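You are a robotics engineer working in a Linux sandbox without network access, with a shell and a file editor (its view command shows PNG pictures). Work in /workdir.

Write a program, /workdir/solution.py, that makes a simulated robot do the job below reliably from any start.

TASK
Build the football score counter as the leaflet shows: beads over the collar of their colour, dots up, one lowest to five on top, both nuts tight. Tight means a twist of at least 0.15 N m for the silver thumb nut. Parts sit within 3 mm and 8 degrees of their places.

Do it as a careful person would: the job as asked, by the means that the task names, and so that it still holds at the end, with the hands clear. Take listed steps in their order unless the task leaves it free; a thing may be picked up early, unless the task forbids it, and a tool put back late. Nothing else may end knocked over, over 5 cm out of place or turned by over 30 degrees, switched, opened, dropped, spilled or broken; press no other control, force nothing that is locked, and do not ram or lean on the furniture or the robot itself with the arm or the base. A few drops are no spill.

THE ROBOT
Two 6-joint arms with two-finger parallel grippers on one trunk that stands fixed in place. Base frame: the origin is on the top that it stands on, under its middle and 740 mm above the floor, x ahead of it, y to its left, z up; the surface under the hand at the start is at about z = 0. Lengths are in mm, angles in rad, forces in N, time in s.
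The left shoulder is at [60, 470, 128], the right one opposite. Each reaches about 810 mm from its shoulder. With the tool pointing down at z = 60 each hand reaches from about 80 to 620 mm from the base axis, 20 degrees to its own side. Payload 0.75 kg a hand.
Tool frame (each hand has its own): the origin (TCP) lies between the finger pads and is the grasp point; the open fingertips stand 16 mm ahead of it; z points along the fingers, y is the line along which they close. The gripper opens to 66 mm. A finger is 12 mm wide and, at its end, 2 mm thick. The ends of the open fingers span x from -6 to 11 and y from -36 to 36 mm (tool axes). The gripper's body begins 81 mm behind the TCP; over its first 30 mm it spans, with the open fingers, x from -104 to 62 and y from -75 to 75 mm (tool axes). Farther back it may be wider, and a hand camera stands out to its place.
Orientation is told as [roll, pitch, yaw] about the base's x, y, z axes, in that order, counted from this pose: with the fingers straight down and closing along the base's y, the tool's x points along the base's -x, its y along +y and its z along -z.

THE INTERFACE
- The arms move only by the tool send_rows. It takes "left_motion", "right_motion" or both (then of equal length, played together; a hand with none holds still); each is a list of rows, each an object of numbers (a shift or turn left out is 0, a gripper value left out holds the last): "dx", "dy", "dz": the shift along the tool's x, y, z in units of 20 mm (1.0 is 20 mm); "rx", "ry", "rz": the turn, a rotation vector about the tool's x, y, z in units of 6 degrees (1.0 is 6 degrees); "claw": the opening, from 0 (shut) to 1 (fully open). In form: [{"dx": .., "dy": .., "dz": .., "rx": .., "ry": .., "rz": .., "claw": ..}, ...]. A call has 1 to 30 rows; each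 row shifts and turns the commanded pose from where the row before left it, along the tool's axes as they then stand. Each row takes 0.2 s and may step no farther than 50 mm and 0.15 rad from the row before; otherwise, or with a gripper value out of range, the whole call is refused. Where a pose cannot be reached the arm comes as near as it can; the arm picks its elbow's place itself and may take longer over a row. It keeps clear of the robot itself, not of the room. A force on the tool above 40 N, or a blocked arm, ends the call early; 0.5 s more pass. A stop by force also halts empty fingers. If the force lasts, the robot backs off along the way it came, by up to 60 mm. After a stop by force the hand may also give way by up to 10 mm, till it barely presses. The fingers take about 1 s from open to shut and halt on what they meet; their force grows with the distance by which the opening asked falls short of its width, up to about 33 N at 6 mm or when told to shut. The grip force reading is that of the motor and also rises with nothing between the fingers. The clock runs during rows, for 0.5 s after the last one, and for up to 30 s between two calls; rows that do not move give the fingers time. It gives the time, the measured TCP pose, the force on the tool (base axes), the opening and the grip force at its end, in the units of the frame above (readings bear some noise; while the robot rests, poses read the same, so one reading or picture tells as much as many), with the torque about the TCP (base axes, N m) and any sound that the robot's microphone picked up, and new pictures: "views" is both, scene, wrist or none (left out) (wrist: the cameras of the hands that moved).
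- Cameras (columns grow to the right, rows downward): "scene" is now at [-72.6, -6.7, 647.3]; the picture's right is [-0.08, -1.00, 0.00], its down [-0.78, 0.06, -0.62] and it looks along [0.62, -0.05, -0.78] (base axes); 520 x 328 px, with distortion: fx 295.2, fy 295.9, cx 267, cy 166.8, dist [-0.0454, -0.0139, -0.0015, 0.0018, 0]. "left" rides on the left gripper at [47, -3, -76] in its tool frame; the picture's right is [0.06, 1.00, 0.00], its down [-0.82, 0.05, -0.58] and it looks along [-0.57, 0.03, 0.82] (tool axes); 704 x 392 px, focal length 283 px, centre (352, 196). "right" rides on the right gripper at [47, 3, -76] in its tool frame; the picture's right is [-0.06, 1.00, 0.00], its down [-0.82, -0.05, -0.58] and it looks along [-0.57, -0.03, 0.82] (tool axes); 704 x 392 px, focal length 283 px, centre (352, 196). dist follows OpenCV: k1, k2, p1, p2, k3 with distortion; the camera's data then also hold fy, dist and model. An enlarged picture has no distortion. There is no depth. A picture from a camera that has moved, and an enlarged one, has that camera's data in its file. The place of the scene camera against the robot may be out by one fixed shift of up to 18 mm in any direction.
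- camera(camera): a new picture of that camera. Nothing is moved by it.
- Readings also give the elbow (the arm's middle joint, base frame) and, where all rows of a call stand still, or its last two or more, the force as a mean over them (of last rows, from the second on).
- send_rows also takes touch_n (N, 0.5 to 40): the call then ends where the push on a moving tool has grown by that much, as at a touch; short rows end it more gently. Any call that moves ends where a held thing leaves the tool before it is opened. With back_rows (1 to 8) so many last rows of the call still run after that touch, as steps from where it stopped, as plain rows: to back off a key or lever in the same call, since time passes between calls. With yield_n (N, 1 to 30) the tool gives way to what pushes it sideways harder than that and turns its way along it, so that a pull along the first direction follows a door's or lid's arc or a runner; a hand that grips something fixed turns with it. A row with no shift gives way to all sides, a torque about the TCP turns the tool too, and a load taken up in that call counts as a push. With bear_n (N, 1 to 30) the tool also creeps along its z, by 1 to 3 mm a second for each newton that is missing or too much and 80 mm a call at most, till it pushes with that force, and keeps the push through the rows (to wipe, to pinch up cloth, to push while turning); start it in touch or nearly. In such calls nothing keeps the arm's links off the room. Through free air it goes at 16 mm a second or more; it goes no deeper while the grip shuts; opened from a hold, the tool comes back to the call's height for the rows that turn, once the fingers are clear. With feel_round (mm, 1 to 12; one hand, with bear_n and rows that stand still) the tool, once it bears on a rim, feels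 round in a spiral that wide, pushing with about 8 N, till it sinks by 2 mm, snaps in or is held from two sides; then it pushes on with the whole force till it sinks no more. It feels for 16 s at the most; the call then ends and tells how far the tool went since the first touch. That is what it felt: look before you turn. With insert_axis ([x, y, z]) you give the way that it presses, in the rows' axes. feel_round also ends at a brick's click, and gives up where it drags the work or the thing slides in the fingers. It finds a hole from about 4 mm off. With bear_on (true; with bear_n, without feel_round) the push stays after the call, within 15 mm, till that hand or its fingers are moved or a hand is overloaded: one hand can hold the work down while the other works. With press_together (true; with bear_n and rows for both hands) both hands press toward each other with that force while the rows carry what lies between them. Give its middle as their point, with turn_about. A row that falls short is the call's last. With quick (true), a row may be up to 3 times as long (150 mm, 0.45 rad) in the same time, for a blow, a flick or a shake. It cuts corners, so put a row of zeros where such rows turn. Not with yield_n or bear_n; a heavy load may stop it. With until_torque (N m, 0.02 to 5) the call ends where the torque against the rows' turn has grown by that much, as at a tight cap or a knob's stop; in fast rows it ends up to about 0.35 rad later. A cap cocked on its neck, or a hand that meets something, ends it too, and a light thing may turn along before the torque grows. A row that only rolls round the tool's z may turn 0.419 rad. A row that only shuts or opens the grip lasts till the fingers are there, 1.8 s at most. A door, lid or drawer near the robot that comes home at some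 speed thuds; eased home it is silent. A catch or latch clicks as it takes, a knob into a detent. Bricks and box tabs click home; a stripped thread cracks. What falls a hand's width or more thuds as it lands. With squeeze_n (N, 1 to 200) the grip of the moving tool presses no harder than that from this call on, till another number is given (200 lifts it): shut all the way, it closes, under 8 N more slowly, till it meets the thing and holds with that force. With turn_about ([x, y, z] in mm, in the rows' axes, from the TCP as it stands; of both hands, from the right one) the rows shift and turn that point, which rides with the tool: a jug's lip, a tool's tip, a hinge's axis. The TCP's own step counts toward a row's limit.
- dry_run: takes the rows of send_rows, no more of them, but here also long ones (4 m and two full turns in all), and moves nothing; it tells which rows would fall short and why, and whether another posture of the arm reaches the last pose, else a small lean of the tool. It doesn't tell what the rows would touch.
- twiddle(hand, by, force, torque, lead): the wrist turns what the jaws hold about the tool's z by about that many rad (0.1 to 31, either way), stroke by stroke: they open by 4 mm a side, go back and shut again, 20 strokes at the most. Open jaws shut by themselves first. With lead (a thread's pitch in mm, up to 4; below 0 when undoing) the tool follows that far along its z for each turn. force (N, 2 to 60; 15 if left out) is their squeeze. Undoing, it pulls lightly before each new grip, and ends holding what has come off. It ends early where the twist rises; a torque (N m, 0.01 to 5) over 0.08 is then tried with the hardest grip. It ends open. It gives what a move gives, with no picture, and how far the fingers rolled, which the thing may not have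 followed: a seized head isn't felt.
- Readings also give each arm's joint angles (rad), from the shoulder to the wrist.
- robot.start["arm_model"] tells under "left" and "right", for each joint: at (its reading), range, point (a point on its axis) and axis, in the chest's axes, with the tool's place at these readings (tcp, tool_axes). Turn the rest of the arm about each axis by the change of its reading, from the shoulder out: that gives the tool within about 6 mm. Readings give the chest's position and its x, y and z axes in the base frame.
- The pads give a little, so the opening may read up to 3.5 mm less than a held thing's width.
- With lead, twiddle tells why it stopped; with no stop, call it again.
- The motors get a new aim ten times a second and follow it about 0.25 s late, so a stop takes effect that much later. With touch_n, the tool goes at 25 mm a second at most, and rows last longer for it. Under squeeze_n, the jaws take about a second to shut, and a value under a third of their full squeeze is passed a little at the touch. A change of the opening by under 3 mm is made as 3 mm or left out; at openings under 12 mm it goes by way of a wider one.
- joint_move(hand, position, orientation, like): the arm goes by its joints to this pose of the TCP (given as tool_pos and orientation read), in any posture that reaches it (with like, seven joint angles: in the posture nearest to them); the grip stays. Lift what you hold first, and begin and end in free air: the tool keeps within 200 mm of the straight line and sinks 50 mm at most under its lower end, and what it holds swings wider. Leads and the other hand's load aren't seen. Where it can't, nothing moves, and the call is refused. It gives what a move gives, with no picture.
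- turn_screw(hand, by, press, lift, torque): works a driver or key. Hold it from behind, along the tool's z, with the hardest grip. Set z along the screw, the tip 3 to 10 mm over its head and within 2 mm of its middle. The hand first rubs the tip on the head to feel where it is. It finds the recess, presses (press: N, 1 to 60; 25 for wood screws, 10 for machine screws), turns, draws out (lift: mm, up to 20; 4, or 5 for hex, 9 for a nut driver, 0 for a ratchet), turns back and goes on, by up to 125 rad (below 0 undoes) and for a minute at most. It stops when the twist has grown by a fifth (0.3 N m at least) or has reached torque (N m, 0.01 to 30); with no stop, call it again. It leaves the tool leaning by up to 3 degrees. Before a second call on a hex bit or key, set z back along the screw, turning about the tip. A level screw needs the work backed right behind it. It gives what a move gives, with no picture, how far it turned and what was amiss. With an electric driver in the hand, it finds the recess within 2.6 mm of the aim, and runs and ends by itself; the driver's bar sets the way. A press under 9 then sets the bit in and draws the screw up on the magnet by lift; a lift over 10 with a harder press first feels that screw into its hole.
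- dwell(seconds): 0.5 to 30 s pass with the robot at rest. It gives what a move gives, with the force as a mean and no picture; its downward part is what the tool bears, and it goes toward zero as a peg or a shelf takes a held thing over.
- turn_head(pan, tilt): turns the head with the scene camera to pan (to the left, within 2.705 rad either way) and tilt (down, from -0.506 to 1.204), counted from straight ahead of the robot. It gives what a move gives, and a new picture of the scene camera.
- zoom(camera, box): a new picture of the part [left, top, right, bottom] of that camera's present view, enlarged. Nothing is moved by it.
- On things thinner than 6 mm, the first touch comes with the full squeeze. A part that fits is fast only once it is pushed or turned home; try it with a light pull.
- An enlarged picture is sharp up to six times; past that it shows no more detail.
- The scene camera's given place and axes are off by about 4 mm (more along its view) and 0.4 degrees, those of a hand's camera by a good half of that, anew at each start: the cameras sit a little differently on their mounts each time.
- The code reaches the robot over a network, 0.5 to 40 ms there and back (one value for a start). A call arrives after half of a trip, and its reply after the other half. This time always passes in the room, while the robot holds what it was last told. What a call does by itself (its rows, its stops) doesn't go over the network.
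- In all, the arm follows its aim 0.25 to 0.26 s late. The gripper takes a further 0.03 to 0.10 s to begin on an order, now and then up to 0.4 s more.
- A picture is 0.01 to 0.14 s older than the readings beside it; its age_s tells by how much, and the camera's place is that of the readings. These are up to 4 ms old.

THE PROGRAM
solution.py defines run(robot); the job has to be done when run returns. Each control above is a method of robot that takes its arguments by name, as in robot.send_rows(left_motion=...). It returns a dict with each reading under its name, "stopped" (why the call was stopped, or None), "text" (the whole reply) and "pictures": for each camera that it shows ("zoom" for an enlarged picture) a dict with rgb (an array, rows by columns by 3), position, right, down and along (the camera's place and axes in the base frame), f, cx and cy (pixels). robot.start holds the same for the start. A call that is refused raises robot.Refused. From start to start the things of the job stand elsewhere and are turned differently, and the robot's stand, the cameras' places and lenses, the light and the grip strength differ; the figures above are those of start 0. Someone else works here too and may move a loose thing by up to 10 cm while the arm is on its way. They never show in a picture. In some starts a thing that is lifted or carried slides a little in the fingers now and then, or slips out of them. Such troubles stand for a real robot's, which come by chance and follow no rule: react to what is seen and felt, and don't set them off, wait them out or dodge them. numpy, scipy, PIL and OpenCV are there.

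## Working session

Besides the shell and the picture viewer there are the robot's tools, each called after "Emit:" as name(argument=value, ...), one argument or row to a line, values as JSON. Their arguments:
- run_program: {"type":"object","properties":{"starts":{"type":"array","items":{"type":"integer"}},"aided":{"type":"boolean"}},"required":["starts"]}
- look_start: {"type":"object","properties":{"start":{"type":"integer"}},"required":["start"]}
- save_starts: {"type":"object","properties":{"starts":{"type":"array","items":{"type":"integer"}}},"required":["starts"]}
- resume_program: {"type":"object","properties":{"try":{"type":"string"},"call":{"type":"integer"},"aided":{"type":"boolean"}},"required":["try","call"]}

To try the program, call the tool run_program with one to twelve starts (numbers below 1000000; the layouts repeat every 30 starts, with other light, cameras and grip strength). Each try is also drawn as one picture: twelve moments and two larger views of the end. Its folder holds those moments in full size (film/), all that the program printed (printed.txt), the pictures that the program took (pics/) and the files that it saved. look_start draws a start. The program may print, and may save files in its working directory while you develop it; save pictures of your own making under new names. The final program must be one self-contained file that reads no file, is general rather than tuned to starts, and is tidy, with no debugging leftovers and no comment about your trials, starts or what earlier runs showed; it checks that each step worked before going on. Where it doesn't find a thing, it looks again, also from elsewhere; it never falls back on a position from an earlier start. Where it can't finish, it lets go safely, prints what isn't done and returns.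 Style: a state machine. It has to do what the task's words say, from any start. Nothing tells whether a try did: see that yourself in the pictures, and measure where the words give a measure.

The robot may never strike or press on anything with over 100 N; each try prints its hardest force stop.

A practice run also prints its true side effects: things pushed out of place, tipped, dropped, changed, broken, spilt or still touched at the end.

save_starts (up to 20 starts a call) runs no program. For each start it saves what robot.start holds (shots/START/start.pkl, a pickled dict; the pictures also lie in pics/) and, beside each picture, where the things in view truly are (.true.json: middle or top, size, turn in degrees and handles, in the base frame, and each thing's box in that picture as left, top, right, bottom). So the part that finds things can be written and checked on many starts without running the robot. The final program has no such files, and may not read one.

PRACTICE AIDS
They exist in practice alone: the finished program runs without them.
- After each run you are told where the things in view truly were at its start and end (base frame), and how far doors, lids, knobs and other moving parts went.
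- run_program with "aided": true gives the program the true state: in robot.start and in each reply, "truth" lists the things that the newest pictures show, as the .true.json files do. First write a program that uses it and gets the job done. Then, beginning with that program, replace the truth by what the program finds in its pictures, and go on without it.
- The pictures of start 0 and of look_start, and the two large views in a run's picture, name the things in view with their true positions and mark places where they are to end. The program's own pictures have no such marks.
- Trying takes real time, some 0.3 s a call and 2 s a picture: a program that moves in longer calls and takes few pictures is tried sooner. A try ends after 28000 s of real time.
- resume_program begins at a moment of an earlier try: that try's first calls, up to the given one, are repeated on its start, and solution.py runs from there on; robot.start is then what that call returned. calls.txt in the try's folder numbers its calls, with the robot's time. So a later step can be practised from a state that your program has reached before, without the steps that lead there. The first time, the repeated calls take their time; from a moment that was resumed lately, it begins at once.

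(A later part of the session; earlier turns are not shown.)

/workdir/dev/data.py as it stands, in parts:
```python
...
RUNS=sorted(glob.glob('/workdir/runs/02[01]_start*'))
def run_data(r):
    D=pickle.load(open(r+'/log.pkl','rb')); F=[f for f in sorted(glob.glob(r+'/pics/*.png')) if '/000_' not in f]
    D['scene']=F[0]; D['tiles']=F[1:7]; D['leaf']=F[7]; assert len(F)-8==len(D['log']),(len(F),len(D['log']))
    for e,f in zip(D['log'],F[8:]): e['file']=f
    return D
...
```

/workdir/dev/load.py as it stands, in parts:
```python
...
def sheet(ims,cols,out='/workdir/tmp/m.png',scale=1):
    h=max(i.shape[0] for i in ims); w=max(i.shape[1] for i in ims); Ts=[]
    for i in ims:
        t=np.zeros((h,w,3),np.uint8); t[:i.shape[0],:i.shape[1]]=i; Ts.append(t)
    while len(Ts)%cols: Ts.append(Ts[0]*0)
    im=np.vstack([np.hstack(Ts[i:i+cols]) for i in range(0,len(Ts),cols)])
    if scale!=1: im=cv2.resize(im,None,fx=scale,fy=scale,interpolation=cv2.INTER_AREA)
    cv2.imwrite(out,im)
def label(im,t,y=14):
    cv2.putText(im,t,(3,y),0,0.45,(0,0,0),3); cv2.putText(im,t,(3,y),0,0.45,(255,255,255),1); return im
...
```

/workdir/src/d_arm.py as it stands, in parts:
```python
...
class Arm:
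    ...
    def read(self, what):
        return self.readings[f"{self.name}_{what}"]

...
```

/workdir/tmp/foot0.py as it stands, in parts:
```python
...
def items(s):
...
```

```bash
cd /workdir && cat src/d_arm.py src/e_room.py
```

```text
# ---------------------------------------------------------------- the arms

JOINTS = [0, 1, 3, 4, 5, 6]
FULL_OPENING = 66.0
# A joint hangs off its aim by SAG for each N m of load, and friction holds it back by TRAIL (rad).
SAG = np.array([0, 4.3, 1.5, 0, 0, 0]) / 1000
TRAIL, TRAIL_GROWTH = np.array([[2.5, 10, 7.5, 2.5, 3.5, 3.3], [0, 1.8, 0, 0, 0, 0]]) / 1000
RUN_UP = np.array([13, 52, 30, 18, 22, 18]) / 1000
# What the readings do not tell: joint offsets, give under load (rad per N m), the camera's mount.
OFFSETS, GIVE, MOUNT = slice(0, 6), slice(6, 12), slice(12, 18)
FAULTS_MEAN = np.r_[np.zeros(6), np.array([0, 0.15, 0.2, 0.5, 0.5, 0]) * RAD, np.zeros(6)]
FAULTS_SPREAD = np.r_[np.array([1, 1, 1, 2, 2, 2, 1e-3, 0.08, 0.1, 0.25, 0.25, 1e-3]) * RAD,
                      np.full(3, 2.5), np.full(3, 0.25 * RAD)]


class Trouble(Exception):
    """A step did not work out."""


def spin(axis, angles):
    """Rotations about the x, y or z axis (0, 1 or 2) for an array of angles."""
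    i, j = (axis + 1) % 3, (axis + 2) % 3
    m = np.zeros(np.shape(angles) + (3, 3))
    m[..., axis, axis] = 1
    m[..., i, i] = m[..., j, j] = np.cos(angles)
    m[..., j, i] = np.sin(angles)
    m[..., i, j] = -m[..., j, i]
    return m


class Linkage:
    """The kinematics of one arm; all methods take arrays of postures or poses."""

    def __init__(self, model, chest):
        point = np.array(model["point"]) + chest
        side = np.sign(model["axis"][0][2])
        self.signs = np.array([side, 1, 1, side, 1, side])
        self.shoulder, upper = point[1], point[3] - point[1]
        self.upper, self.fore = norm(upper), norm(point[5] - point[3])
        self.hand = norm(np.array(model["tcp"]) + chest - point[5])
        self.bend = np.arctan2(upper @ heading(side * model["at"][0]), upper[2]) - model["at"][1]
        self.limits = np.array(model["range"])[JOINTS].T + [[0.12], [-0.12]]
        self.limits[0, 2], self.limits[0, 4] = self.bend + 0.3, 0.25    # clear of the singular postures
        self.limits[:, 0] = -1.28, 1.28    # clear of the trunk

    def links(self, q):
        """Poses of the upper arm (at the shoulder), the forearm (at the elbow) and the tool."""
        q = np.moveaxis(np.asarray(q, float), -1, 0)
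        frames = np.zeros((3,) + q.shape[1:] + (4, 4))
        frames[..., 3, 3] = 1
        upper, fore, tool = frames
        swivel = spin(2, q[0])
        upper[..., :3, :3] = swivel @ spin(1, q[1] + self.bend)
        fore[..., :3, :3] = swivel @ spin(1, q[1] + q[2]) @ spin(2, q[3])
        tool[..., :3, :3] = fore[..., :3, :3] @ spin(1, q[4]) @ spin(2, q[5])
        upper[..., :3, 3] = self.shoulder
        fore[..., :3, 3] = self.shoulder + self.upper * upper[..., :3, 2]
        tool[..., :3, 3] = fore[..., :3, 3] + self.fore * fore[..., :3, 2] + self.hand * tool[..., :3, 2]
        return upper, fore, tool

    def tool(self, q):
        return self.links(q)[2]

    def posture(self, tools):
        """Joint angles with the elbow up; a pose out of reach comes out with the arm straight."""
        tools = np.asarray(tools, float)
        x, y, z = np.moveaxis(tools[..., :3, 3] - self.hand * tools[..., :3, 2] - self.shoulder, -1, 0)
        cos = (x * x + y * y + z * z - self.upper ** 2 - self.fore ** 2) / (2 * self.upper * self.fore)
        elbow = np.arccos(np.clip(cos, -1, 1))
        lean = np.arctan2(np.hypot(x, y), z) - np.arctan2(self.fore * np.sin(elbow),
                                                          self.upper + self.fore * np.cos(elbow))
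        swivel = np.arctan2(y, x)
        m = np.swapaxes(spin(2, swivel) @ spin(1, lean + elbow), -1, -2) @ tools[..., :3, :3]
        return np.stack([swivel, lean - self.bend, elbow + self.bend, np.arctan2(m[..., 1, 2], m[..., 0, 2]),
                         np.arccos(np.clip(m[..., 2, 2], -1, 1)), np.arctan2(m[..., 2, 1], -m[..., 2, 0])], -1)

    def allows(self, q, spare=0.0):
        return np.all((q >= self.limits[0] + spare) & (q <= self.limits[1] - spare), -1) & (np.abs(q[..., 3]) < 1.7)

    def loads(self, q):
        """Rough torques (N m) of the arm's weight about its joints."""
        upper, fore, tool = self.links(q)
        elbow = fore[..., :3, 3]
        wrist = elbow + self.fore * fore[..., :3, 2]
        hand = tool[..., :3, 3] - 10 * tool[..., :3, 0] - 120 * tool[..., :3, 2]

        def torque(axis, pivot, *masses):
            return sum((axis * np.cross(at - pivot, -0.00981 * kg * UP)).sum(-1) for kg, at in masses)

        outer = [(0.7, (elbow + wrist) / 2), (0.8, hand)]
        shoulder = torque(upper[..., :3, 1], self.shoulder, (0.8, (self.shoulder + elbow) / 2), *outer)
        return np.stack([0 * shoulder, shoulder, torque(upper[..., :3, 1], elbow, *outer),
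                         torque(fore[..., :3, 2], wrist, outer[1]), torque(fore[..., :3, 1], wrist, outer[1]),
                         0 * shoulder], -1)

    def jacobian(self, q, point):
        """Shift of a point of the tool, and turn of the tool, for a change of each joint."""
        here = self.tool(q) @ pose(None, point)
        return np.stack([gap(here, m @ pose(None, point)) for m in self.tool(q + 1e-5 * np.eye(6))], 1) / 1e-5


def shot_pose(shot):
    axes = np.stack([shot["right"], shot["down"], shot["along"]], 1)
    return pose(Rotation.from_matrix(axes).as_matrix(), shot["position"])


class Arm:
    """One arm. Postures and poses are true ones, that is, corrected by the faults found so far."""

    def __init__(self, robot, name, readings):
        self.robot, self.name, self.readings = robot, name, readings
        self.linkage = Linkage(robot.start["arm_model"][name], np.round(robot.start["chest position"]))
        self.faults = FAULTS_MEAN.copy()
        self.aim = self.read_tool()
        self.lens = inv(self.aim) @ shot_pose(robot.start["pictures"][name])
        self.synced = False
        self.pulling = np.zeros(6)    # the way each joint was last drawn
        self.load = None

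    def read(self, what):
        return self.readings[f"{self.name}_{what}"]

    def read_tool(self):
        return pose(Rotation.from_euler("xyz", self.read("orientation")).as_matrix() @ TOOL_DOWN,
                    self.read("tool_pos"))

    def bending(self, q, faults=None):
        faults = self.faults if faults is None else faults
        return faults[OFFSETS] + faults[GIVE] * self.linkage.loads(q)

    def true_posture(self, read_tool, faults=None):
        q = self.linkage.posture(read_tool)
        return q + self.bending(q, faults)

    def as_read(self, q):
        return q - self.bending(q - self.bending(q))

    def mount(self, faults=None):
        """The camera's pose in the tool's frame."""
        return nudged(self.lens, (self.faults if faults is None else faults)[MOUNT])

    @property
    def posture(self):
        return self.true_posture(self.read_tool())

    @property
    def tool(self):
        return self.linkage.tool(self.posture)

    @property
    def opening(self):
        return float(self.read("opening"))

    def note(self, reply):
        odd = {k: v for k, v in reply.items() if k not in self.robot.start and v and 'allow' not in k}  # DEV
        if odd or reply["stopped"]: print("REPLY", reply["time_s"], self.name, reply["stopped"], odd)  # DEV
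        self.readings.update({key: value for key, value in reply.items() if key != "pictures"})
        return reply

    def step_to(self, aim):
        """A short move by the joints. It is more exact than rows, and leaves the aim known."""
        self.aim = self.linkage.tool(aim)
        turn = Rotation.from_matrix(self.aim[:3, :3] @ TOOL_DOWN).as_euler("xyz")
        reply = self.robot.joint_move(hand=self.name, position=self.aim[:3, 3].tolist(), orientation=turn.tolist())
        self.synced = not self.note(reply)["stopped"]

    def sync(self):
        """Makes the aim known again after a stop, without moving the arm."""
        if not self.synced:
            self.pulling = np.zeros(6)
            self.step_to(self.lead(self.linkage.posture(self.read_tool()), 0))

    def lead(self, q, way):
        """The aim that draws each joint to q (as read) in the given way; a way of 0 just holds it."""
        loads = self.linkage.loads(q)
        return q - SAG * loads + way * (TRAIL + TRAIL_GROWTH * np.abs(loads))

    def rows_for(self, aims):
        tools = np.concatenate([[self.aim], self.linkage.tool(aims)])
        steps = [inv(a) @ b for a, b in zip(tools, tools[1:])]
        return [dict(zip(("dx", "dy", "dz", "rx", "ry", "rz"),
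                         np.r_[step[:3, 3] / 20, rotvec(step[:3, :3]) / (6 * RAD)].tolist())) for step in steps]

    def accepts(self, path):
        """Whether the robot would follow these postures; only a much folded arm needs asking."""
        path = np.asarray(path)
        if path[:, 2].max() < 2.3:
            return True
        picks = np.linspace(0, len(path) - 1, min(len(path), 30)).round().astype(int)
        rows = self.rows_for(self.lead(self.as_read(path[picks]), 0))
        return "short" not in self.robot.dry_run(**{f"{self.name}_motion": rows})["text"]

    def send(self, aims, claw=None, **options):
        """Sends the motors through these aims. Tells why it stopped early, if it did."""
        for first in range(0, len(aims), 30):
            part = aims[first:first + 30]
            rows = self.rows_for(part)
            if claw is not None:
                rows[0]["claw"] = float(np.clip(claw / FULL_OPENING, 0, 1))
            reply = self.note(self.robot.send_rows(**{f"{self.name}_motion": rows}, **options))
            self.aim = self.linkage.tool(part[-1])
            if reply["stopped"] or "short by" in reply["text"]:
                self.synced = False
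                return reply["stopped"] or "it fell short"
        return None

    def follow(self, path, **options):
        """Goes through these postures, one a row, leading each joint by as much as it trails."""
        self.sync()
        path = self.as_read(np.asarray(path))
        at, ways = self.linkage.posture(self.read_tool()), []
        for q in path:
            moving = np.abs(q - at) > 0.001
            self.pulling = np.where(moving, np.sign(q - at), self.pulling)
            at = np.where(moving, q, at)
            ways.append(0.8 * self.pulling)
        return self.send(self.lead(path, np.array(ways)), **options)

    def glide(self, goal, speed=60.0, **options):
        """Moves the tool straight to a pose (mm/s)."""
        return self.follow(self.linkage.posture(straight(self.tool, goal, speed)), **options)

    def settle(self, goal, point=(0, 0, 0), aside=0.5, height=1.0, tries=5):
        """Brings a point of the tool to where the pose `goal` has it. Each try comes from above with
        a run-up of all joints, so that friction acts alike and the last miss can be made up for."""
        tip, wanted = pose(None, point), self.linkage.posture(goal)
        way = np.array([1, 1, 1, -1, -1, 1])
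        aim = self.lead(self.as_read(wanted), way)
        for attempt in range(tries + 1):
            miss = gap(self.tool @ tip, goal @ tip)
            done = norm(miss[:2]) < aside and abs(miss[2]) < height and norm(miss[3:]) < 0.9 * RAD
            if done or attempt == tries:
                TRIES.append(attempt if done else 99)  # DEV
                return done
            if attempt:
                gain = np.repeat([1.0 if attempt == 1 else 0.7, 0.3], 3)
                aim = aim + np.linalg.solve(self.linkage.jacobian(wanted, point), gain * miss)
            self.step_to(aim - way * RUN_UP)
            self.step_to(aim)
            self.pulling = way

    def look(self, at=None, span=None):
        """A picture of the hand's camera; with `at` and `span`, enlarged round these mm of the room."""
        if at is None:
            shot = self.robot.camera(camera=self.name)["pictures"][self.name]
        else:
            seen = apply(inv(self.tool @ self.mount()), at)
            box = zoom_box(self.robot.start["pictures"][self.name], seen, span)
            shot = self.robot.zoom(camera=self.name, box=box)["pictures"]["zoom"]
        picture = Picture(shot)
        picture.read_tool = picture.pose @ inv(self.lens)
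        picture.tool = self.linkage.tool(self.true_posture(picture.read_tool))
        picture.pose = picture.tool @ self.mount()
        for side in (-1, 1):
            finger = finger_points(self.opening, 80, 2.0) * [1, side, 1]
            picture.hide(apply(inv(self.mount()), finger), picture.f / 140)
        return picture


def zoom_box(shot, seen, span):
    """The part of a camera's view that shows `span` mm from top to bottom round a point of its frame."""
    size = np.array(shot["rgb"].shape[1::-1], float)
    depth = max(seen[2], 1.0)
    box = size * np.clip(shot["f"] * span / depth / size[1], 1 / 6, 1)
    corner = np.clip(shot["f"] * seen[:2] / depth + [shot["cx"], shot["cy"]] - box / 2, 0, size - box)
    return [float(value) for value in np.r_[corner, corner + box]]


def finger_points(opening, pitch, grow=0.0):
    """Points on the finger at the tool's +y side, a wedge that grows toward its root."""
    points = []
    for share in np.linspace(0, 1, int(78 / pitch) + 2):
        wide, thick = 6 + 22 * share + grow, 2.5 + 20 * share + grow
        points += [(x, opening / 2 + y, 16 + grow - 78 * share)
                   for x in np.linspace(-wide, wide, int(2 * wide / pitch) + 2) for y in (-grow, thick)]
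    return np.array(points)


def straight(start, goal, speed):
    """Poses for the rows of a straight move that slows down toward its end."""
    step = gap(start, goal)
    rows = int(np.ceil(max(norm(step[:3]) / speed, norm(step[3:]) / 0.4) * 5 * 1.3)) + 1
    return np.array([nudged(start, share * step) for share in eased(rows)])


def eased(rows):
    """Shares of the way for so many rows, with short steps at both ends."""
    middle = np.arange(rows) + 0.5
    steps = np.minimum(np.minimum(middle / 1.5, (rows - middle) / 2.5), 1)
    return np.cumsum(steps) / steps.sum()


TRIES = []  # DEV

# ---------------------------------------------------------------- obstacles and routes

# The hand behind its fingers, as boxes in the tool's frame: rail, its two ends, camera, motor, wrist.
HAND_BOXES = np.array([[(-30, -76, -110), (28, 76, -81)], [(-30, -76, -81), (28, -16, -64)],
                       [(-30, 16, -81), (28, 76, -64)], [(25, -15, -100), (64, 15, -68)],
                       [(-128, -26, -155), (-25, 26, -98)], [(-35, -40, -230), (35, 40, -110)]], float)
LINK_RADIUS = 45.0
FAR = 30.0    # clearances are not told beyond this


class Block:
    """A box, or a cylinder along its own z, that the hands keep clear of."""

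    def __init__(self, where, half, barrel=False):
        self.pose, self.half, self.barrel = where, np.asarray(half, float), barrel
        self.extent = np.abs(where[:3, :3]) @ self.half

    def distance(self, points):
        local = np.abs((points - self.pose[:3, 3]) @ self.pose[:3, :3])
        if self.barrel:
            beyond = np.stack([np.hypot(local[:, 0], local[:, 1]), local[:, 2]], 1) - self.half[1:]
        else:
            beyond = local - self.half
        return np.linalg.norm(beyond.clip(0), axis=1) + beyond.max(1).clip(max=0)


def box_between(frame, low, high):
    return Block(frame @ pose(None, np.add(low, high) / 2), np.subtract(high, low) / 2)


def post(place, radius, low, high):
    return Block(pose(None, [place[0], place[1], (low + high) / 2]), [radius, radius, (high - low) / 2], True)


def box_points(low, high, pitch):
    """Points on the faces of a box."""
    grid = np.array(list(itertools.product(*[np.linspace(a, b, int((b - a) / pitch) + 2) for a, b in zip(low, high)])))
    return grid[np.any(np.isclose(grid, low) | np.isclose(grid, high), 1)]


@functools.lru_cache(64)
def hand_points(opening, pitch):
    finger = finger_points(opening, pitch * 0.7)
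    return np.concatenate([finger, finger * [1, -1, 1]] + [box_points(*box, pitch) for box in HAND_BOXES])


def arm_blocks(arm):
    upper, fore, tool = arm.linkage.links(arm.posture)
    links = [Block(frame @ pose(None, [0, 0, length / 2]), [LINK_RADIUS, LINK_RADIUS, length / 2 + 30], True)
             for frame, length in ((upper, arm.linkage.upper), (fore, arm.linkage.fore))]
    fingers = [box_between(tool, (-w, -arm.opening / 2 - t, z - 26), (w, arm.opening / 2 + t, z))
               for w, t, z in ((13, 9, 16), (21, 16, -10), (28, 23, -36))]
    return links + fingers + [box_between(tool, *box) for box in HAND_BOXES]


def clearance(arm, postures, blocks, opening=None, pitch=9, floor=0.0):
    """For each posture, how near the hand, what it holds and the forearm come to the blocks or the table."""
    _, fore, tool = arm.linkage.links(np.reshape(postures, (-1, 6)))
    local = hand_points(round(arm.opening if opening is None else opening), pitch)
    if arm.load is not None:
        local = np.concatenate([local, arm.load])
    hand = (local @ np.swapaxes(tool[:, :3, :3], 1, 2) + tool[:, None, :3, 3]).astype(np.float32)
    along = np.linspace(0, arm.linkage.fore, 11)[:, None] * fore[:, None, :3, 2] + fore[:, None, :3, 3]
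    nearest = np.minimum(hand[..., 2].min(1) - floor, FAR)
    for points, radius in ((hand, 0.0), (along, LINK_RADIUS)):
        low, high = points.min(1) - FAR - radius, points.max(1) + FAR + radius
        for block in blocks:
            middle = block.pose[:3, 3]
            rows = np.flatnonzero(np.all((middle + block.extent > low) & (middle - block.extent < high), 1))
            some = points[rows]
            near = np.all(np.abs(some - middle) < block.extent + FAR + radius, -1)
            if near.any():
                np.minimum.at(nearest, rows[np.nonzero(near)[0]], block.distance(some[near]) - radius)
    return nearest


def stride(arm, a, b):
    """Roughly the way (mm) that the tool goes between two postures, and the angle that it turns by."""
    tools = arm.linkage.tool(np.linspace(a, b, 7))
    turns = Rotation.from_matrix(np.swapaxes(tools[:-1, :3, :3], 1, 2) @ tools[1:, :3, :3]).magnitude()
    return 6 * np.linalg.norm(np.diff(tools[:, :3, 3], axis=0), axis=1).max(), 6 * turns.max()


def find_route(arm, goal, blocks, margin, opening=None):
    """Postures between which the arm can go straight by its joints, from its own to `goal`."""
    ends = np.array([arm.posture, goal])
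    end_tools = arm.linkage.tool(ends)
    end_room = clearance(arm, ends, blocks, opening, 16)

    def free(a, b):
        way, turn = stride(arm, a, b)
        postures = np.linspace(a, b, int((way + 130 * turn) / 14) + 2)
        off = np.linalg.norm(arm.linkage.tool(postures)[:, None, :3, 3] - end_tools[:, :3, 3], axis=2)
        needed = np.minimum(margin, (end_room - 2 - 0.15 * np.abs(end_room) + 0.15 * off).min(1))
        return all(np.all(clearance(arm, postures[k::4], blocks, opening, 16) >= needed[k::4])
                   for k in (2, 0, 1, 3) if k < len(postures))

    def length(a, b):
        return np.linalg.norm((a - b) * [450, 400, 300, 200, 200, 120], axis=-1)

    if free(*ends):
        return [goal]
    dice = np.random.default_rng(0)
    for scatter in (15, 50, 110):
        stops = []
        for end, other, tool in zip(ends, ends[::-1], end_tools):
            inward = unit((arm.linkage.shoulder - tool[:3, 3]) * [1, 1, 0])
            shifts = [UP * rise + inward * back + dice.normal(0, scatter, 3) * [1, 1, 0.3]
                      for rise in (30, 70, 120, 170, 220) for back in (0, 0, 40, 90, 160)]
            tried = arm.linkage.posture([shifted(tool, shift) for shift in shifts])
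            tried[:, 2] = tried[:, 2].clip(arm.linkage.limits[0, 2] + 0.05)
            tried[:, 3:] += dice.uniform(0, scatter / 110, (len(tried), 1)) * (other - tried)[:, 3:]
            tried = tried[arm.linkage.allows(tried) & (clearance(arm, tried, blocks, opening, 16) >= margin)]
            stops.append([end] + [q for q in tried if free(end, q)])
        pairs = sorted(itertools.product(*stops), key=lambda p: length(ends[0], p[0]) + length(*p) + length(p[1], goal))
        for a, b in pairs[1:120]:
            if free(a, b):
                return [q for q in (a, b) if min(length(q, ends)) > 0] + [goal]
    raise Trouble(f"the {arm.name} arm finds no free way")


def plan_path(arm, goal, blocks, margin=20.0, opening=None):
    """The postures, one a row, that take the arm to `goal` along a free route."""
    path = [arm.posture]
    for stop in find_route(arm, goal, blocks, margin, opening):
        way, turn = stride(arm, path[-1], stop)
        rows = int(max(way / 36, turn / 0.115, np.abs(stop - path[-1]).max() / 0.16) + 3)
        path += list(path[-1] + eased(rows)[:, None] * (stop - path[-1]))
    return path[1:]


def travel(arm, goal, blocks, margin=20.0, opening=None, then=()):
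    """Takes the arm to a posture, if the robot accepts the way there and on to the postures `then`."""
    arm.sync()
    path = plan_path(arm, goal, blocks, margin, opening)
    if not arm.accepts(path + list(then)):
        raise Trouble(f"the {arm.name} arm would meet the robot's body")
    stopped = arm.follow(path, claw=opening)
    if stopped:
        raise Trouble(f"the {arm.name} arm was stopped on its way: {stopped}")
```

```bash
cd /workdir && cat src/f_foot.py dev/common.py dev/exp2.py dev/load.py dev/data.py tmp/views.py tmp/mont.py
```

```text
# ---------------------------------------------------------------- finding the foot, calibrating on it


def colour_mask(picture, colour):
    _, a, b = np.moveaxis(picture.lab, -1, 0)
    return (a > 20) & (a > 0.9 * b) if colour == "red" else b < -12


def blobs(mask, least):
    """Centres and areas of the patches of a mask that have at least so many pixels."""
    count, _, stats, centres = cv2.connectedComponentsWithStats(mask.astype(np.uint8))
    return [(centres[k], stats[k, 4]) for k in range(1, count) if stats[k, 4] >= least]


def standing(x, y, yaw):
    return pose(spin(2, yaw), [x, y, 0])


def yaw_of(where):
    return float(np.arctan2(where[1, 0], where[0, 0]))


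def fit_foot(picture, guess, leeway, stacks=(0, 0), barred=False):
    """Fits the foot's base, seeks the rods' ends from there, and fits the whole."""
    whole = functools.partial(foot_shape, stacks=stacks, barred=barred)
    pixel = picture.f / 283
    base = fit_shape(picture, functools.partial(whole, tips=False), guess, leeway, [8 * pixel, 4 * pixel, 3])
    doubt = np.linalg.inv(base.information / 16 + np.diag(np.asarray(leeway, float) ** -2))
    ends = whole(apply(inv(base.pose), picture.pose[:3, 3]))
    high = (ends.points[:, 2] > 100) & picture.shows(picture.project(apply(base.pose, ends.points)))
    if high.sum() < 10:
        return base
    ends.points, ends.tangents = ends.points[high], ends.tangents[high]
    poses, off, pitch = spread_poses(base.pose, doubt, picture, ends.points, 1.5 * pixel)
    best = poses[np.argmax(score_poses(picture, ends, poses, max(1, round(pitch / 2))) - 0.005 * off ** 2)]
    return fit_shape(picture, whole, guess, leeway, [3 * pixel, 2 * pixel, 3], best)


def aim_at_collars(picture, guess):
    """The guess of the foot, swung round the camera onto the likeliest pair of red and blue patches."""
    red, blue = (picture.project(apply(guess, rod + UP * COLLAR_TOP)) for rod in RODS.values())
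    least = 0.04 * norm(red - blue) ** 2
    pairs = itertools.product(*[[centre for centre, _ in blobs(colour_mask(picture, c), least)] for c in RODS])
    pair = min(pairs, key=lambda p: norm(p[0] - red) + norm(p[1] - blue) + 3 * norm(p[0] - p[1] - red + blue),
               default=(red, blue))
    turn = swing(picture.ray((red + blue) / 2), picture.ray((pair[0] + pair[1]) / 2))
    return pose(turn @ guess[:3, :3], picture.pose[:3, 3] + turn @ (guess[:3, 3] - picture.pose[:3, 3]))


class Sighting:
    """The foot as one picture of a hand's camera showed it."""

    def __init__(self, arm, picture, fit):
        self.arm, self.read_tool = arm, picture.read_tool
        self.seen = inv(picture.pose) @ fit.pose
        lever = np.eye(6)
        lever[:3, 3:] = np.cross(np.eye(3), fit.pose[:3, 3] - picture.pose[:3, 3]).T
        noise = np.linalg.inv(fit.information) + lever @ np.diag(np.repeat([0.25, 0.07 * RAD], 3) ** 2) @ lever.T
        self.weight = np.linalg.inv(np.linalg.cholesky(noise))

    def miss(self, faults, foot):
        tool = self.arm.linkage.tool(self.arm.true_posture(self.read_tool, faults))
        return self.weight @ gap(tool @ self.arm.mount(faults) @ self.seen, foot)


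def solve_faults(arms, sightings, foot):
    """Finds the arms' faults and the foot's pose from the sightings. Tells how far each one is off."""
    place = np.r_[foot[:2, 3], yaw_of(foot)]

    def unpack(values):
        faults = FAULTS_MEAN + FAULTS_SPREAD * values[3:].reshape(len(arms), -1)
        return dict(zip(arms, faults)), standing(*(place + values[:3] * [15, 15, 0.03]))

    def misses(values):
        faults, where = unpack(values)
        each = np.array([s.miss(faults[s.arm], where) for s in sightings])
        return each / (1 + (each ** 2).mean(1, keepdims=True) / 9) ** 0.25

    first = np.r_[0, 0, 0, np.concatenate([(arm.faults - FAULTS_MEAN) / FAULTS_SPREAD for arm in arms])]
    result = least_squares(lambda values: np.r_[misses(values).ravel(), values], first, max_nfev=12, ftol=1e-4)
    faults, where = unpack(result.x)
    for arm in arms:
        arm.faults = faults[arm]
    DOUBT[:] = [np.sqrt(np.diag(np.linalg.inv(result.jac.T @ result.jac)))[3:].reshape(len(arms), -1) * FAULTS_SPREAD]  # DEV
    return where, np.sqrt((misses(result.x) ** 2).mean(1))


def view_postures(arm, target, blocks, distances, room=FAR):
    """Free postures that show a point between the fingers, from many sides."""
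    outward = np.arctan2(*(target - arm.linkage.shoulder)[1::-1])
    in_tool = swing(unit(arm.lens[:3, :3] @ [0, -0.27, 1]), UP)
    tools = []
    for lean, aside, roll, distance in itertools.product((10, 25, 40, 60), (-40, -20, 0, 20, 40),
                                                         range(-120, 121, 30), distances):
        sight = spin(2, outward) @ spin(0, aside * RAD) @ spin(1, -lean * RAD) @ TOOL_DOWN
        turn = sight @ spin(2, roll * RAD) @ in_tool
        tools.append(pose(turn, target - distance * sight[:, 2] - turn @ arm.lens[:3, 3]))
    postures = arm.linkage.posture(tools)
    postures = postures[arm.linkage.allows(postures, 0.05) & (postures[:, 2] < 2.3) & (np.abs(postures[:, 5]) < 2)]
    return postures[clearance(arm, postures, blocks, FULL_OPENING, 16) >= room]


def varied(postures, count):
    """So many of the postures, as unlike as can be, in an order that is quick to go through."""
    scaled = postures * [1, 1.5, 1.5, 1.5, 1.5, 0.8]
    picks = [np.argmin(postures[:, 5])]
    while len(picks) < min(count, len(postures)):
        picks.append(np.argmax(np.linalg.norm(scaled[:, None] - scaled[picks], axis=2).min(1)))
    order = min(itertools.permutations(picks), key=lambda p: np.abs(np.diff(postures[list(p)], axis=0)).max(1).sum())
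    return postures[list(order)]


DOUBT = []  # DEV
import pickle,os,time
np.set_printoptions(precision=1,suppress=True,linewidth=190)
CALIBRATION_VIEWS=[(-110,25,0,270),(-40,60,-25,250),(0,15,0,260),(40,60,25,250),(110,25,0,270)]
class Dev:
    def __init__(s,robot):
        s.robot=robot; s.rd={k:v for k,v in robot.start.items() if k!='pictures'}
        s.arms=[Arm(robot,h,s.rd) for h in('left','right')]; s.T={}; s.log=[]; s.n=0; s.fixed=[post((0,0),60,0,700)]+[post(a.linkage.shoulder,r,0,h) for a in s.arms for r,h in((70,170),(120,22))]
        s.see(robot.start)
    def see(s,r):
        for t in r.get('truth',[]):
            if 'yaw' not in t: t=dict(t,yaw=0,tilt=0,size=[200,200,40])
            s.T[t['name']+('L' if 'nut' in t['name'] and t['centre'][1]>0 else '')]=t
    def blocks(s,arm,skip=None):
        B=s.fixed+sum([arm_blocks(a) for a in s.arms if a is not arm],[])
        for n,t in s.T.items():
            c=np.array(t['centre']); W=pose(spin(2,t['yaw']*RAD),c)
            if n==skip: continue
            if 'foot' in n: B+=[box_between(s.foot,(-60,-41,0),(60,41,24))]+[post(apply(s.foot,r),5,0,187) for r in RODS.values()]
            elif 'leaflet' in n: B.append(Block(W@pose(spin(0,-27*RAD),[0,-96+67+18,133-10-133]),[210,20,155]))
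            elif 'board' in n: B.append(Block(pose(W[:3,:3],[c[0],c[1],4]),[110,95,4]))
            else: B.append(Block(W,np.array(t['size'])/2+[0,0,t['tilt']/5]))
        return B
    def park(s,arm,first=False):
        q=arm.linkage.posture(pose(TOOL_DOWN,[280,430*np.sign(arm.linkage.shoulder[1]),250]))
        travel(arm,q,[post((300,0),300,0,185)] if first else s.blocks(arm),20)
    def begin(s):
        for a in s.arms: s.park(a,True)
        r=s.robot.turn_head(pan=0,tilt=1.0); s.see(r); s.scene=r['pictures']['scene']
        t=s.T['score counter foot']; s.foot=standing(*t['centre'][:2],t['yaw']*RAD); s.true_foot=s.foot
    def calibrate(s):
        S=[]
        for arm in s.arms:
            got=0
            B=s.blocks(arm)
            for q in varied(view_postures(arm,s.foot[:3,3]+70*UP,B,(260,)),5):
                Q=[q]
                try: travel(arm,Q[0],B,28)
                except Trouble as e: print(e); continue
                pic=arm.look()
                g=aim_at_collars(pic,s.foot); fit=fit_foot(pic,g,[20,20,20,.05,.05,.1])
                s.log.append(dict(kind='cal',arm=arm.name,read_tool=pic.read_tool,found=(fit.found('box'),fit.found('collar'),fit.found('rod','tip'))))
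                if fit.found()[0]<.45: print('poor',fit.found()); continue
                S.append(Sighting(arm,pic,fit)); s.foot,off=solve_faults(s.arms,S,s.foot)
            s.park(arm)
        print('cal',off,gap(s.foot,s.true_foot)/[1,1,1,RAD,RAD,RAD],round(s.rd['time_s']))
def run(robot):
    d=Dev(robot); d.begin()
    for top in(105,186):
        for left in(45,180,315): d.see(robot.zoom(camera='scene',box=[left,top,left+173.3,top+109.3]))
    d.see(robot.zoom(camera='scene',box=[130,10,390,174]))
    sc=Picture(d.scene); K=np.array([[d.scene['f'],0,d.scene['cx']],[0,d.scene['fy'],d.scene['cy']],[0,0,1]])
    names=[n for n in d.T if any(k in n for k in('number','nut','end bar','foot'))]
    for n in names:
        r=robot.zoom(camera='scene',box=zoom_box(d.scene,apply(inv(sc.pose),d.T[n]['centre']),260 if 'foot' in n else 10)); d.log.append(dict(kind='scene',name=n))
    d.calibrate()
    for arm in d.arms:
        mine=[n for n in names if 'foot' not in n and (d.T[n]['centre'][1]>0)==(arm.name=='left')]
        while mine:
            n=min(mine,key=lambda n:norm(d.T[n]['centre']-arm.tool[:3,3])); mine.remove(n); c=np.array(d.T[n]['centre']); B=d.blocks(arm)
            X=[]
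            for y in np.arange(24)*15*RAD:
                for t in(0,-20,20):
                    R=spin(2,y)@spin(1,t*RAD)@TOOL_DOWN; X.append(pose(R,c-R[:,2]*60))
            Q=arm.linkage.posture(X); Q=Q[arm.linkage.allows(Q,.05)]
            if not len(Q): print('far',n); continue
            cl=clearance(arm,Q,B,66,16); q=Q[np.argmax(np.minimum(cl,22)-3*np.abs(Q-arm.posture).sum(1))]
            if cl.max()<12: print('tight',n); continue
            try: travel(arm,q,B)
            except Trouble as e: print(n,e); continue
            pic=arm.look(c,110 if 'bar' in n else 60); d.log.append(dict(kind='close',name=n,arm=arm.name,pose=pic.pose,tool=pic.tool))
        d.park(arm)
    pickle.dump(dict(log=d.log,T=d.T,foot=d.foot,faults=[a.faults for a in d.arms],start={k:v for k,v in robot.start.items()}),open('log.pkl','wb'))
import glob,json,pickle,os,sys,cv2,numpy as np
PIXEL_SHIFT=0.5
for _f in sorted(glob.glob('/workdir/src/*.py')): exec(compile(open(_f).read(),_f,'exec'))
def shot(png):
    d=json.load(open(png[:-4]+'.json')); d={k:(np.array(v) if isinstance(v,list) else v) for k,v in d.items()}
    d['rgb']=cv2.imread(png)[:,:,::-1].copy(); return d
def draw(pic,fit,scale=1,im=None):
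    if im is None: im=cv2.resize(pic.rgb[:,:,::-1].copy(),None,fx=scale,fy=scale,interpolation=cv2.INTER_CUBIC)
    px=pic.project(apply(fit.pose,fit.edges.points))
    for p,s in zip(px,fit.support):
        if abs(p).max()>5000: continue
        c=(128,128,128) if not np.isfinite(s) else (0,255,255) if s>.35 else (255,0,255)
        cv2.circle(im,tuple(np.rint(((p+.5)*scale-.5)*16).astype(int)),12,c,-1,cv2.LINE_AA,4)
    return im
def sheet(ims,cols,out='/workdir/tmp/m.png',scale=1):
    h=max(i.shape[0] for i in ims); w=max(i.shape[1] for i in ims); Ts=[]
    for i in ims:
        t=np.zeros((h,w,3),np.uint8); t[:i.shape[0],:i.shape[1]]=i; Ts.append(t)
    while len(Ts)%cols: Ts.append(Ts[0]*0)
    im=np.vstack([np.hstack(Ts[i:i+cols]) for i in range(0,len(Ts),cols)])
    if scale!=1: im=cv2.resize(im,None,fx=scale,fy=scale,interpolation=cv2.INTER_AREA)
    cv2.imwrite(out,im)
def label(im,t,y=14):
    cv2.putText(im,t,(3,y),0,0.45,(0,0,0),3); cv2.putText(im,t,(3,y),0,0.45,(255,255,255),1); return im
np.set_printoptions(precision=2,suppress=True,linewidth=170)
exec(open('/workdir/dev/load.py').read())
RUNS=sorted(glob.glob('/workdir/runs/02[01]_start*'))
def run_data(r):
    D=pickle.load(open(r+'/log.pkl','rb')); F=[f for f in sorted(glob.glob(r+'/pics/*.png')) if '/000_' not in f]
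    D['scene']=F[0]; D['tiles']=F[1:7]; D['leaf']=F[7]; assert len(F)-8==len(D['log']),(len(F),len(D['log']))
    for e,f in zip(D['log'],F[8:]): e['file']=f
    return D
def close(e):
    p=Picture(shot(e['file'])); p.pose=e['pose']; p.tool=e['tool']
    for side in(-1,1): p.hide(apply(inv(p.pose)@p.tool,finger_points(66,80,2.)*[1,side,1]),p.f/140)
    return p
exec(open('/workdir/dev/load.py').read())
class R: pass
def truth(s):
    T={}
    for c in ('scene','left','right'):
        for t in json.load(open(f'/workdir/shots/{s}/pics/000_{c}.true.json'))['things']: T[(t['name'],tuple(t['centre']))]=t
    return list(T.values())
def fake(s):
    r=R(); r.start=pickle.load(open(f'/workdir/shots/{s}/start.pkl','rb')); rd=dict(r.start); return [Arm(r,h,rd) for h in('left','right')]
if __name__=='__main__':
  for s in range(30):
    for t in truth(s):
        if 'leaflet' in t['name']: print(s,t['centre'],t['size'],t['yaw'],t['tilt'],t['foot_top_z'])
  print({t['name'] for s in range(30) for t in truth(s)})
import sys, cv2, numpy as np
# usage: mont.py out cols scale files...
out,cols,sc=sys.argv[1],int(sys.argv[2]),float(sys.argv[3])
ims=[cv2.imread(f) for f in sys.argv[4:]]
h=max(i.shape[0] for i in ims); w=max(i.shape[1] for i in ims)
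T=[]
for f,i in zip(sys.argv[4:],ims):
    t=np.zeros((h,w,3),np.uint8); t[:i.shape[0],:i.shape[1]]=i
    t=cv2.resize(t,None,fx=sc,fy=sc,interpolation=cv2.INTER_AREA if sc<1 else cv2.INTER_CUBIC)
    cv2.putText(t,f.split('/')[-1][:-4],(3,12),0,0.4,(0,255,255),1); T.append(t)
while len(T)%cols: T.append(T[0]*0)
cv2.imwrite(out,np.vstack([np.hstack(T[i:i+cols]) for i in range(0,len(T),cols)]))
```

View /workdir/start0/pics/000_scene.png

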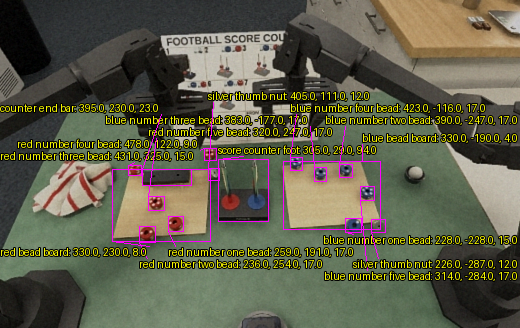

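```bash
cd /workdir && cat > tmp/v1.py <<'E'
exec(open('/workdir/dev/data.py').read())
print(RUNS)
D=run_data(RUNS[0])
sheet([cv2.imread(f) for f in D['tiles']],3,'/workdir/tmp/m.png')
cv2.imwrite('/workdir/tmp/leaf.png',cv2.resize(cv2.imread(D['leaf']),None,fx=2,fy=2,interpolation=cv2.INTER_CUBIC))
for n,t in D['T'].items(): print(n,{k:v for k,v in t.items() if k not in('name','box')})
E
python tmp/v1.py
```

```text
['/workdir/runs/020_start0', '/workdir/runs/020_start23', '/workdir/runs/021_start31', '/workdir/runs/021_start33', '/workdir/runs/021_start37', '/workdir/runs/021_start39', '/workdir/runs/021_start44', '/workdir/runs/021_start47', '/workdir/runs/021_start51', '/workdir/runs/021_start59']
score counter foot {'centre': [305.0, 29.0, 94.0], 'size': [120.0, 82.0, 187.0], 'yaw': -93.0, 'tilt': 0, 'foot_top_z': [0.0, 187.0]}
red number one bead {'centre': [259.0, 191.0, 17.0], 'size': [32.0, 32.0, 18.0], 'yaw': -169.0, 'tilt': 0, 'foot_top_z': [8.0, 26.0]}
red number two bead {'centre': [236.0, 254.0, 17.0], 'size': [32.0, 32.0, 18.0], 'yaw': -174.0, 'tilt': 0, 'foot_top_z': [8.0, 26.0]}
red number three bead {'centre': [431.0, 325.0, 15.0], 'size': [32.0, 32.0, 18.0], 'yaw': 11.0, 'tilt': 30, 'foot_top_z': [-2.0, 32.0]}
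red number four bead {'centre': [478.0, 122.0, 9.0], 'size': [32.0, 32.0, 18.0], 'yaw': -42.0, 'tilt': 0, 'foot_top_z': [0.0, 18.0]}
red number five bead {'centre': [320.0, 247.0, 17.0], 'size': [32.0, 32.0, 18.0], 'yaw': -31.0, 'tilt': 0, 'foot_top_z': [8.0, 26.0]}
blue number one bead {'centre': [228.0, -228.0, 15.0], 'size': [32.0, 32.0, 18.0], 'yaw': 44.0, 'tilt': 28, 'foot_top_z': [-4.0, 33.0]}
blue number two bead {'centre': [390.0, -247.0, 17.0], 'size': [32.0, 32.0, 18.0], 'yaw': 97.0, 'tilt': 0, 'foot_top_z': [8.0, 26.0]}
blue number three bead {'centre': [383.0, -177.0, 17.0], 'size': [32.0, 32.0, 18.0], 'yaw': 83.0, 'tilt': 0, 'foot_top_z': [8.0, 26.0]}
blue number four bead {'centre': [423.0, -116.0, 17.0], 'size': [32.0, 32.0, 18.0], 'yaw': 60.0, 'tilt': 0, 'foot_top_z': [8.0, 26.0]}
blue number five bead {'centre': [314.0, -284.0, 17.0], 'size': [32.0, 32.0, 18.0], 'yaw': -127.0, 'tilt': 0, 'foot_top_z': [8.0, 26.0]}
counter end bar {'centre': [395.0, 230.0, 23.0], 'size': [120.0, 36.0, 14.0], 'yaw': -90.0, 'tilt': 0, 'foot_top_z': [16.0, 30.0]}
silver thumb nutL {'centre': [405.0, 111.0, 12.0], 'size': [28.0, 28.0, 19.0], 'yaw': 44.0, 'tilt': 50, 'foot_top_z': [-9.0, 33.0]}
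silver thumb nut {'centre': [226.0, -287.0, 12.0], 'size': [28.0, 28.0, 19.0], 'yaw': -26.0, 'tilt': 53, 'foot_top_z': [-7.0, 32.0]}
red bead board {'centre': [330.0, 230.0, 8.0], 'size': [220.0, 190.0, 16.0], 'yaw': -90.0, 'tilt': 0, 'foot_top_z': [0.0, 16.0]}
blue bead board {'centre': [330.0, -190.0, 4.0], 'size': [220.0, 190.0, 8.0], 'yaw': -90.0, 'tilt': 0, 'foot_top_z': [0.0, 8.0]}
table football ball {'centre': [364.0, -431.0, 22.0], 'size': [34.0, 34.0, 34.0], 'yaw': 125.0, 'tilt': 0, 'foot_top_z': [5.0, 39.0]}
small ball dish {'centre': [364.0, -431.0, 10.0], 'size': [52.0, 52.0, 20.0], 'yaw': -55.0, 'tilt': 0, 'foot_top_z': [0.0, 20.0]}
```

View /workdir/tmp/m.png

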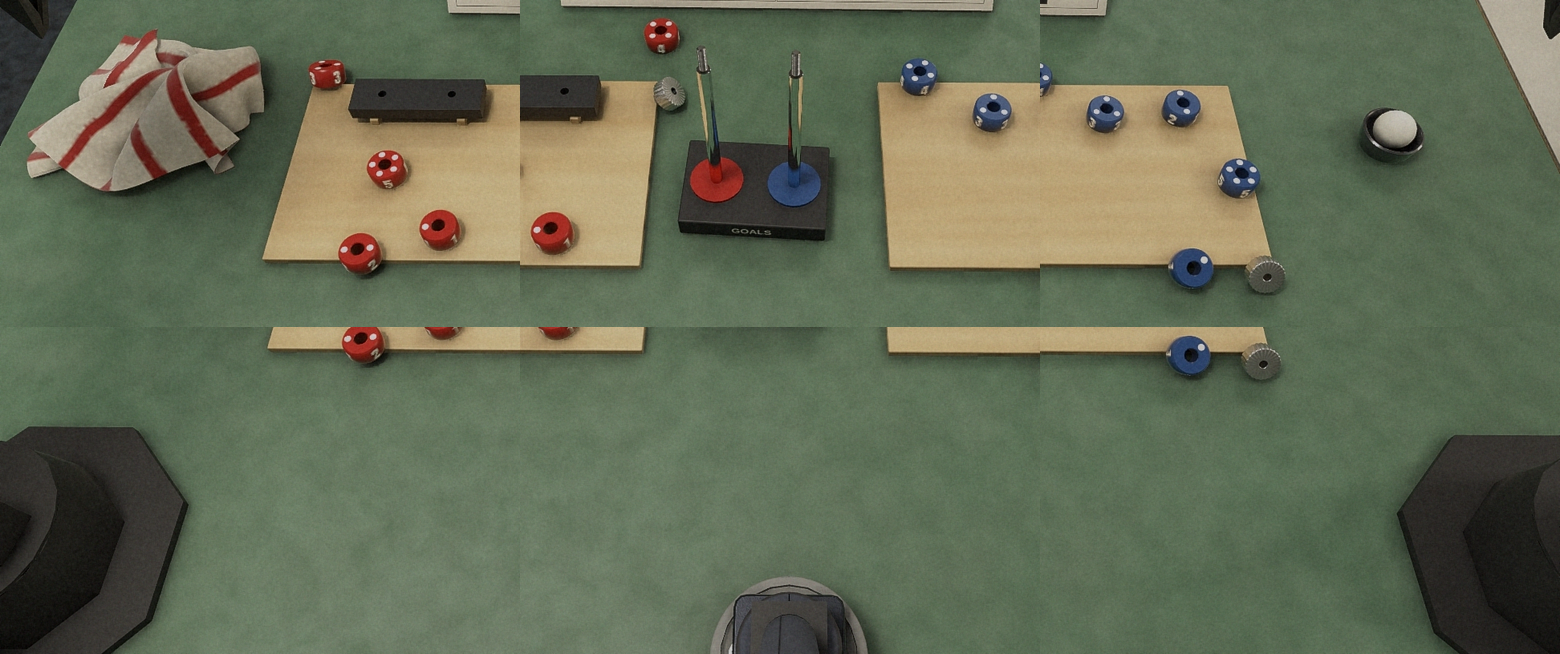

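View /workdir/tmp/leaf.png

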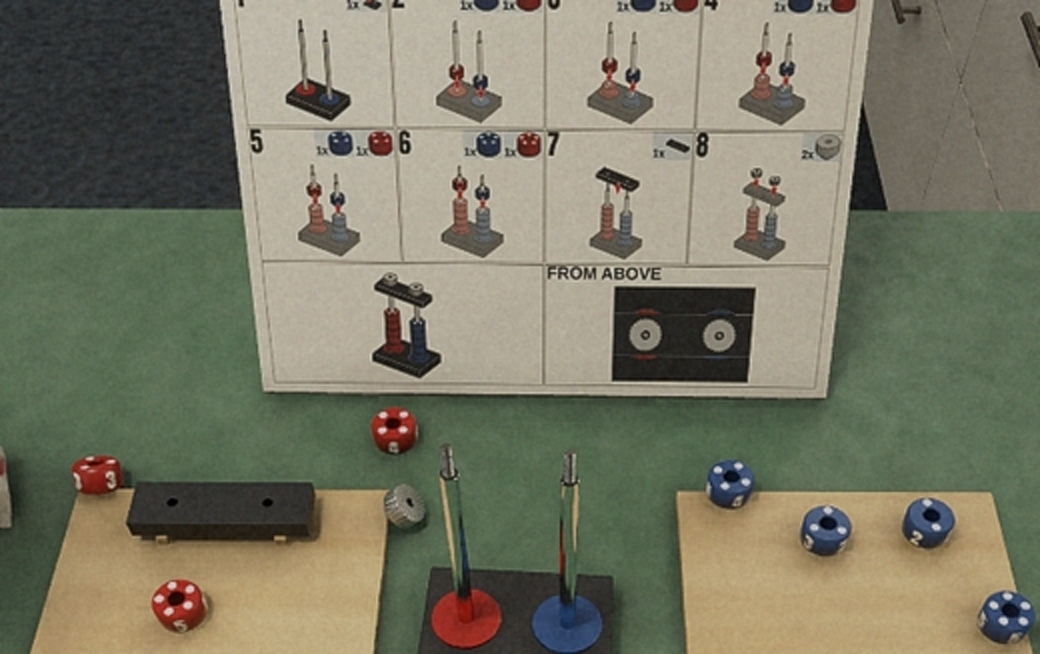

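```bash
cd /workdir && cat > tmp/v2.py <<'E'
exec(open('/workdir/dev/data.py').read())
ims=[]
for r in RUNS[::2]:
    D=run_data(r)
    L=[e for e in D['log'] if e['kind']=='close' and 'number' in e['name']]
    L.sort(key=lambda e:-D['T'][e['name']]['tilt'])
    for e in L[:2]+L[-2:]:
        im=cv2.imread(e['file']); ims.append(label(im[:,130:-130].copy(),e['name'][:18]+' t%d'%D['T'][e['name']]['tilt']))
sheet(ims,5,scale=.7)
E
python tmp/v2.py
```

```text
(no output)
```

View /workdir/tmp/m.png

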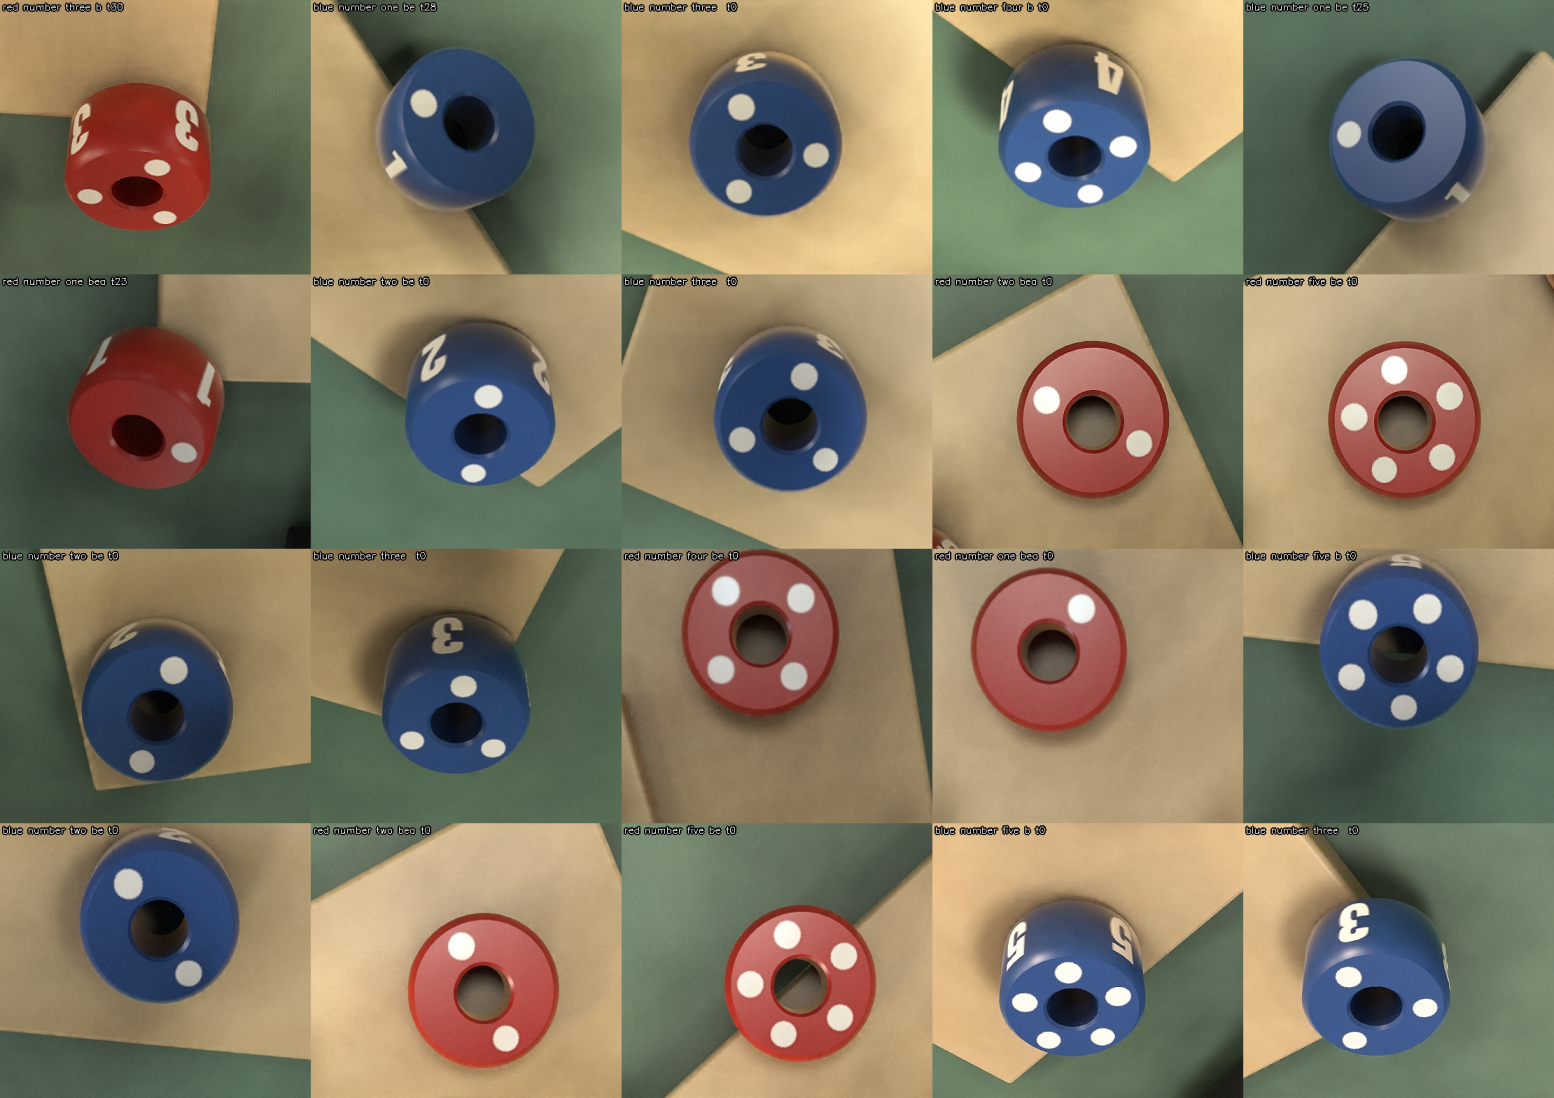

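```bash
cd /workdir && cat > tmp/v2.py <<'E'
exec(open('/workdir/dev/data.py').read())
ims=[];bars=[]
for r in RUNS:
    D=run_data(r)
    for e in D['log']:
        if e['kind']=='close' and 'nut' in e['name']:
            im=cv2.imread(e['file']); ims.append(label(im[20:-20,170:-170].copy(),r[-7:]+' t%d'%D['T'][e['name']]['tilt']))
        if e['kind']=='close' and 'bar' in e['name']: bars.append(cv2.imread(e['file']))
sheet(ims,5,scale=.8); sheet(bars[:6],3,'/workdir/tmp/m2.png',.6)
E
python tmp/v2.py
```

```text
(no output)
```

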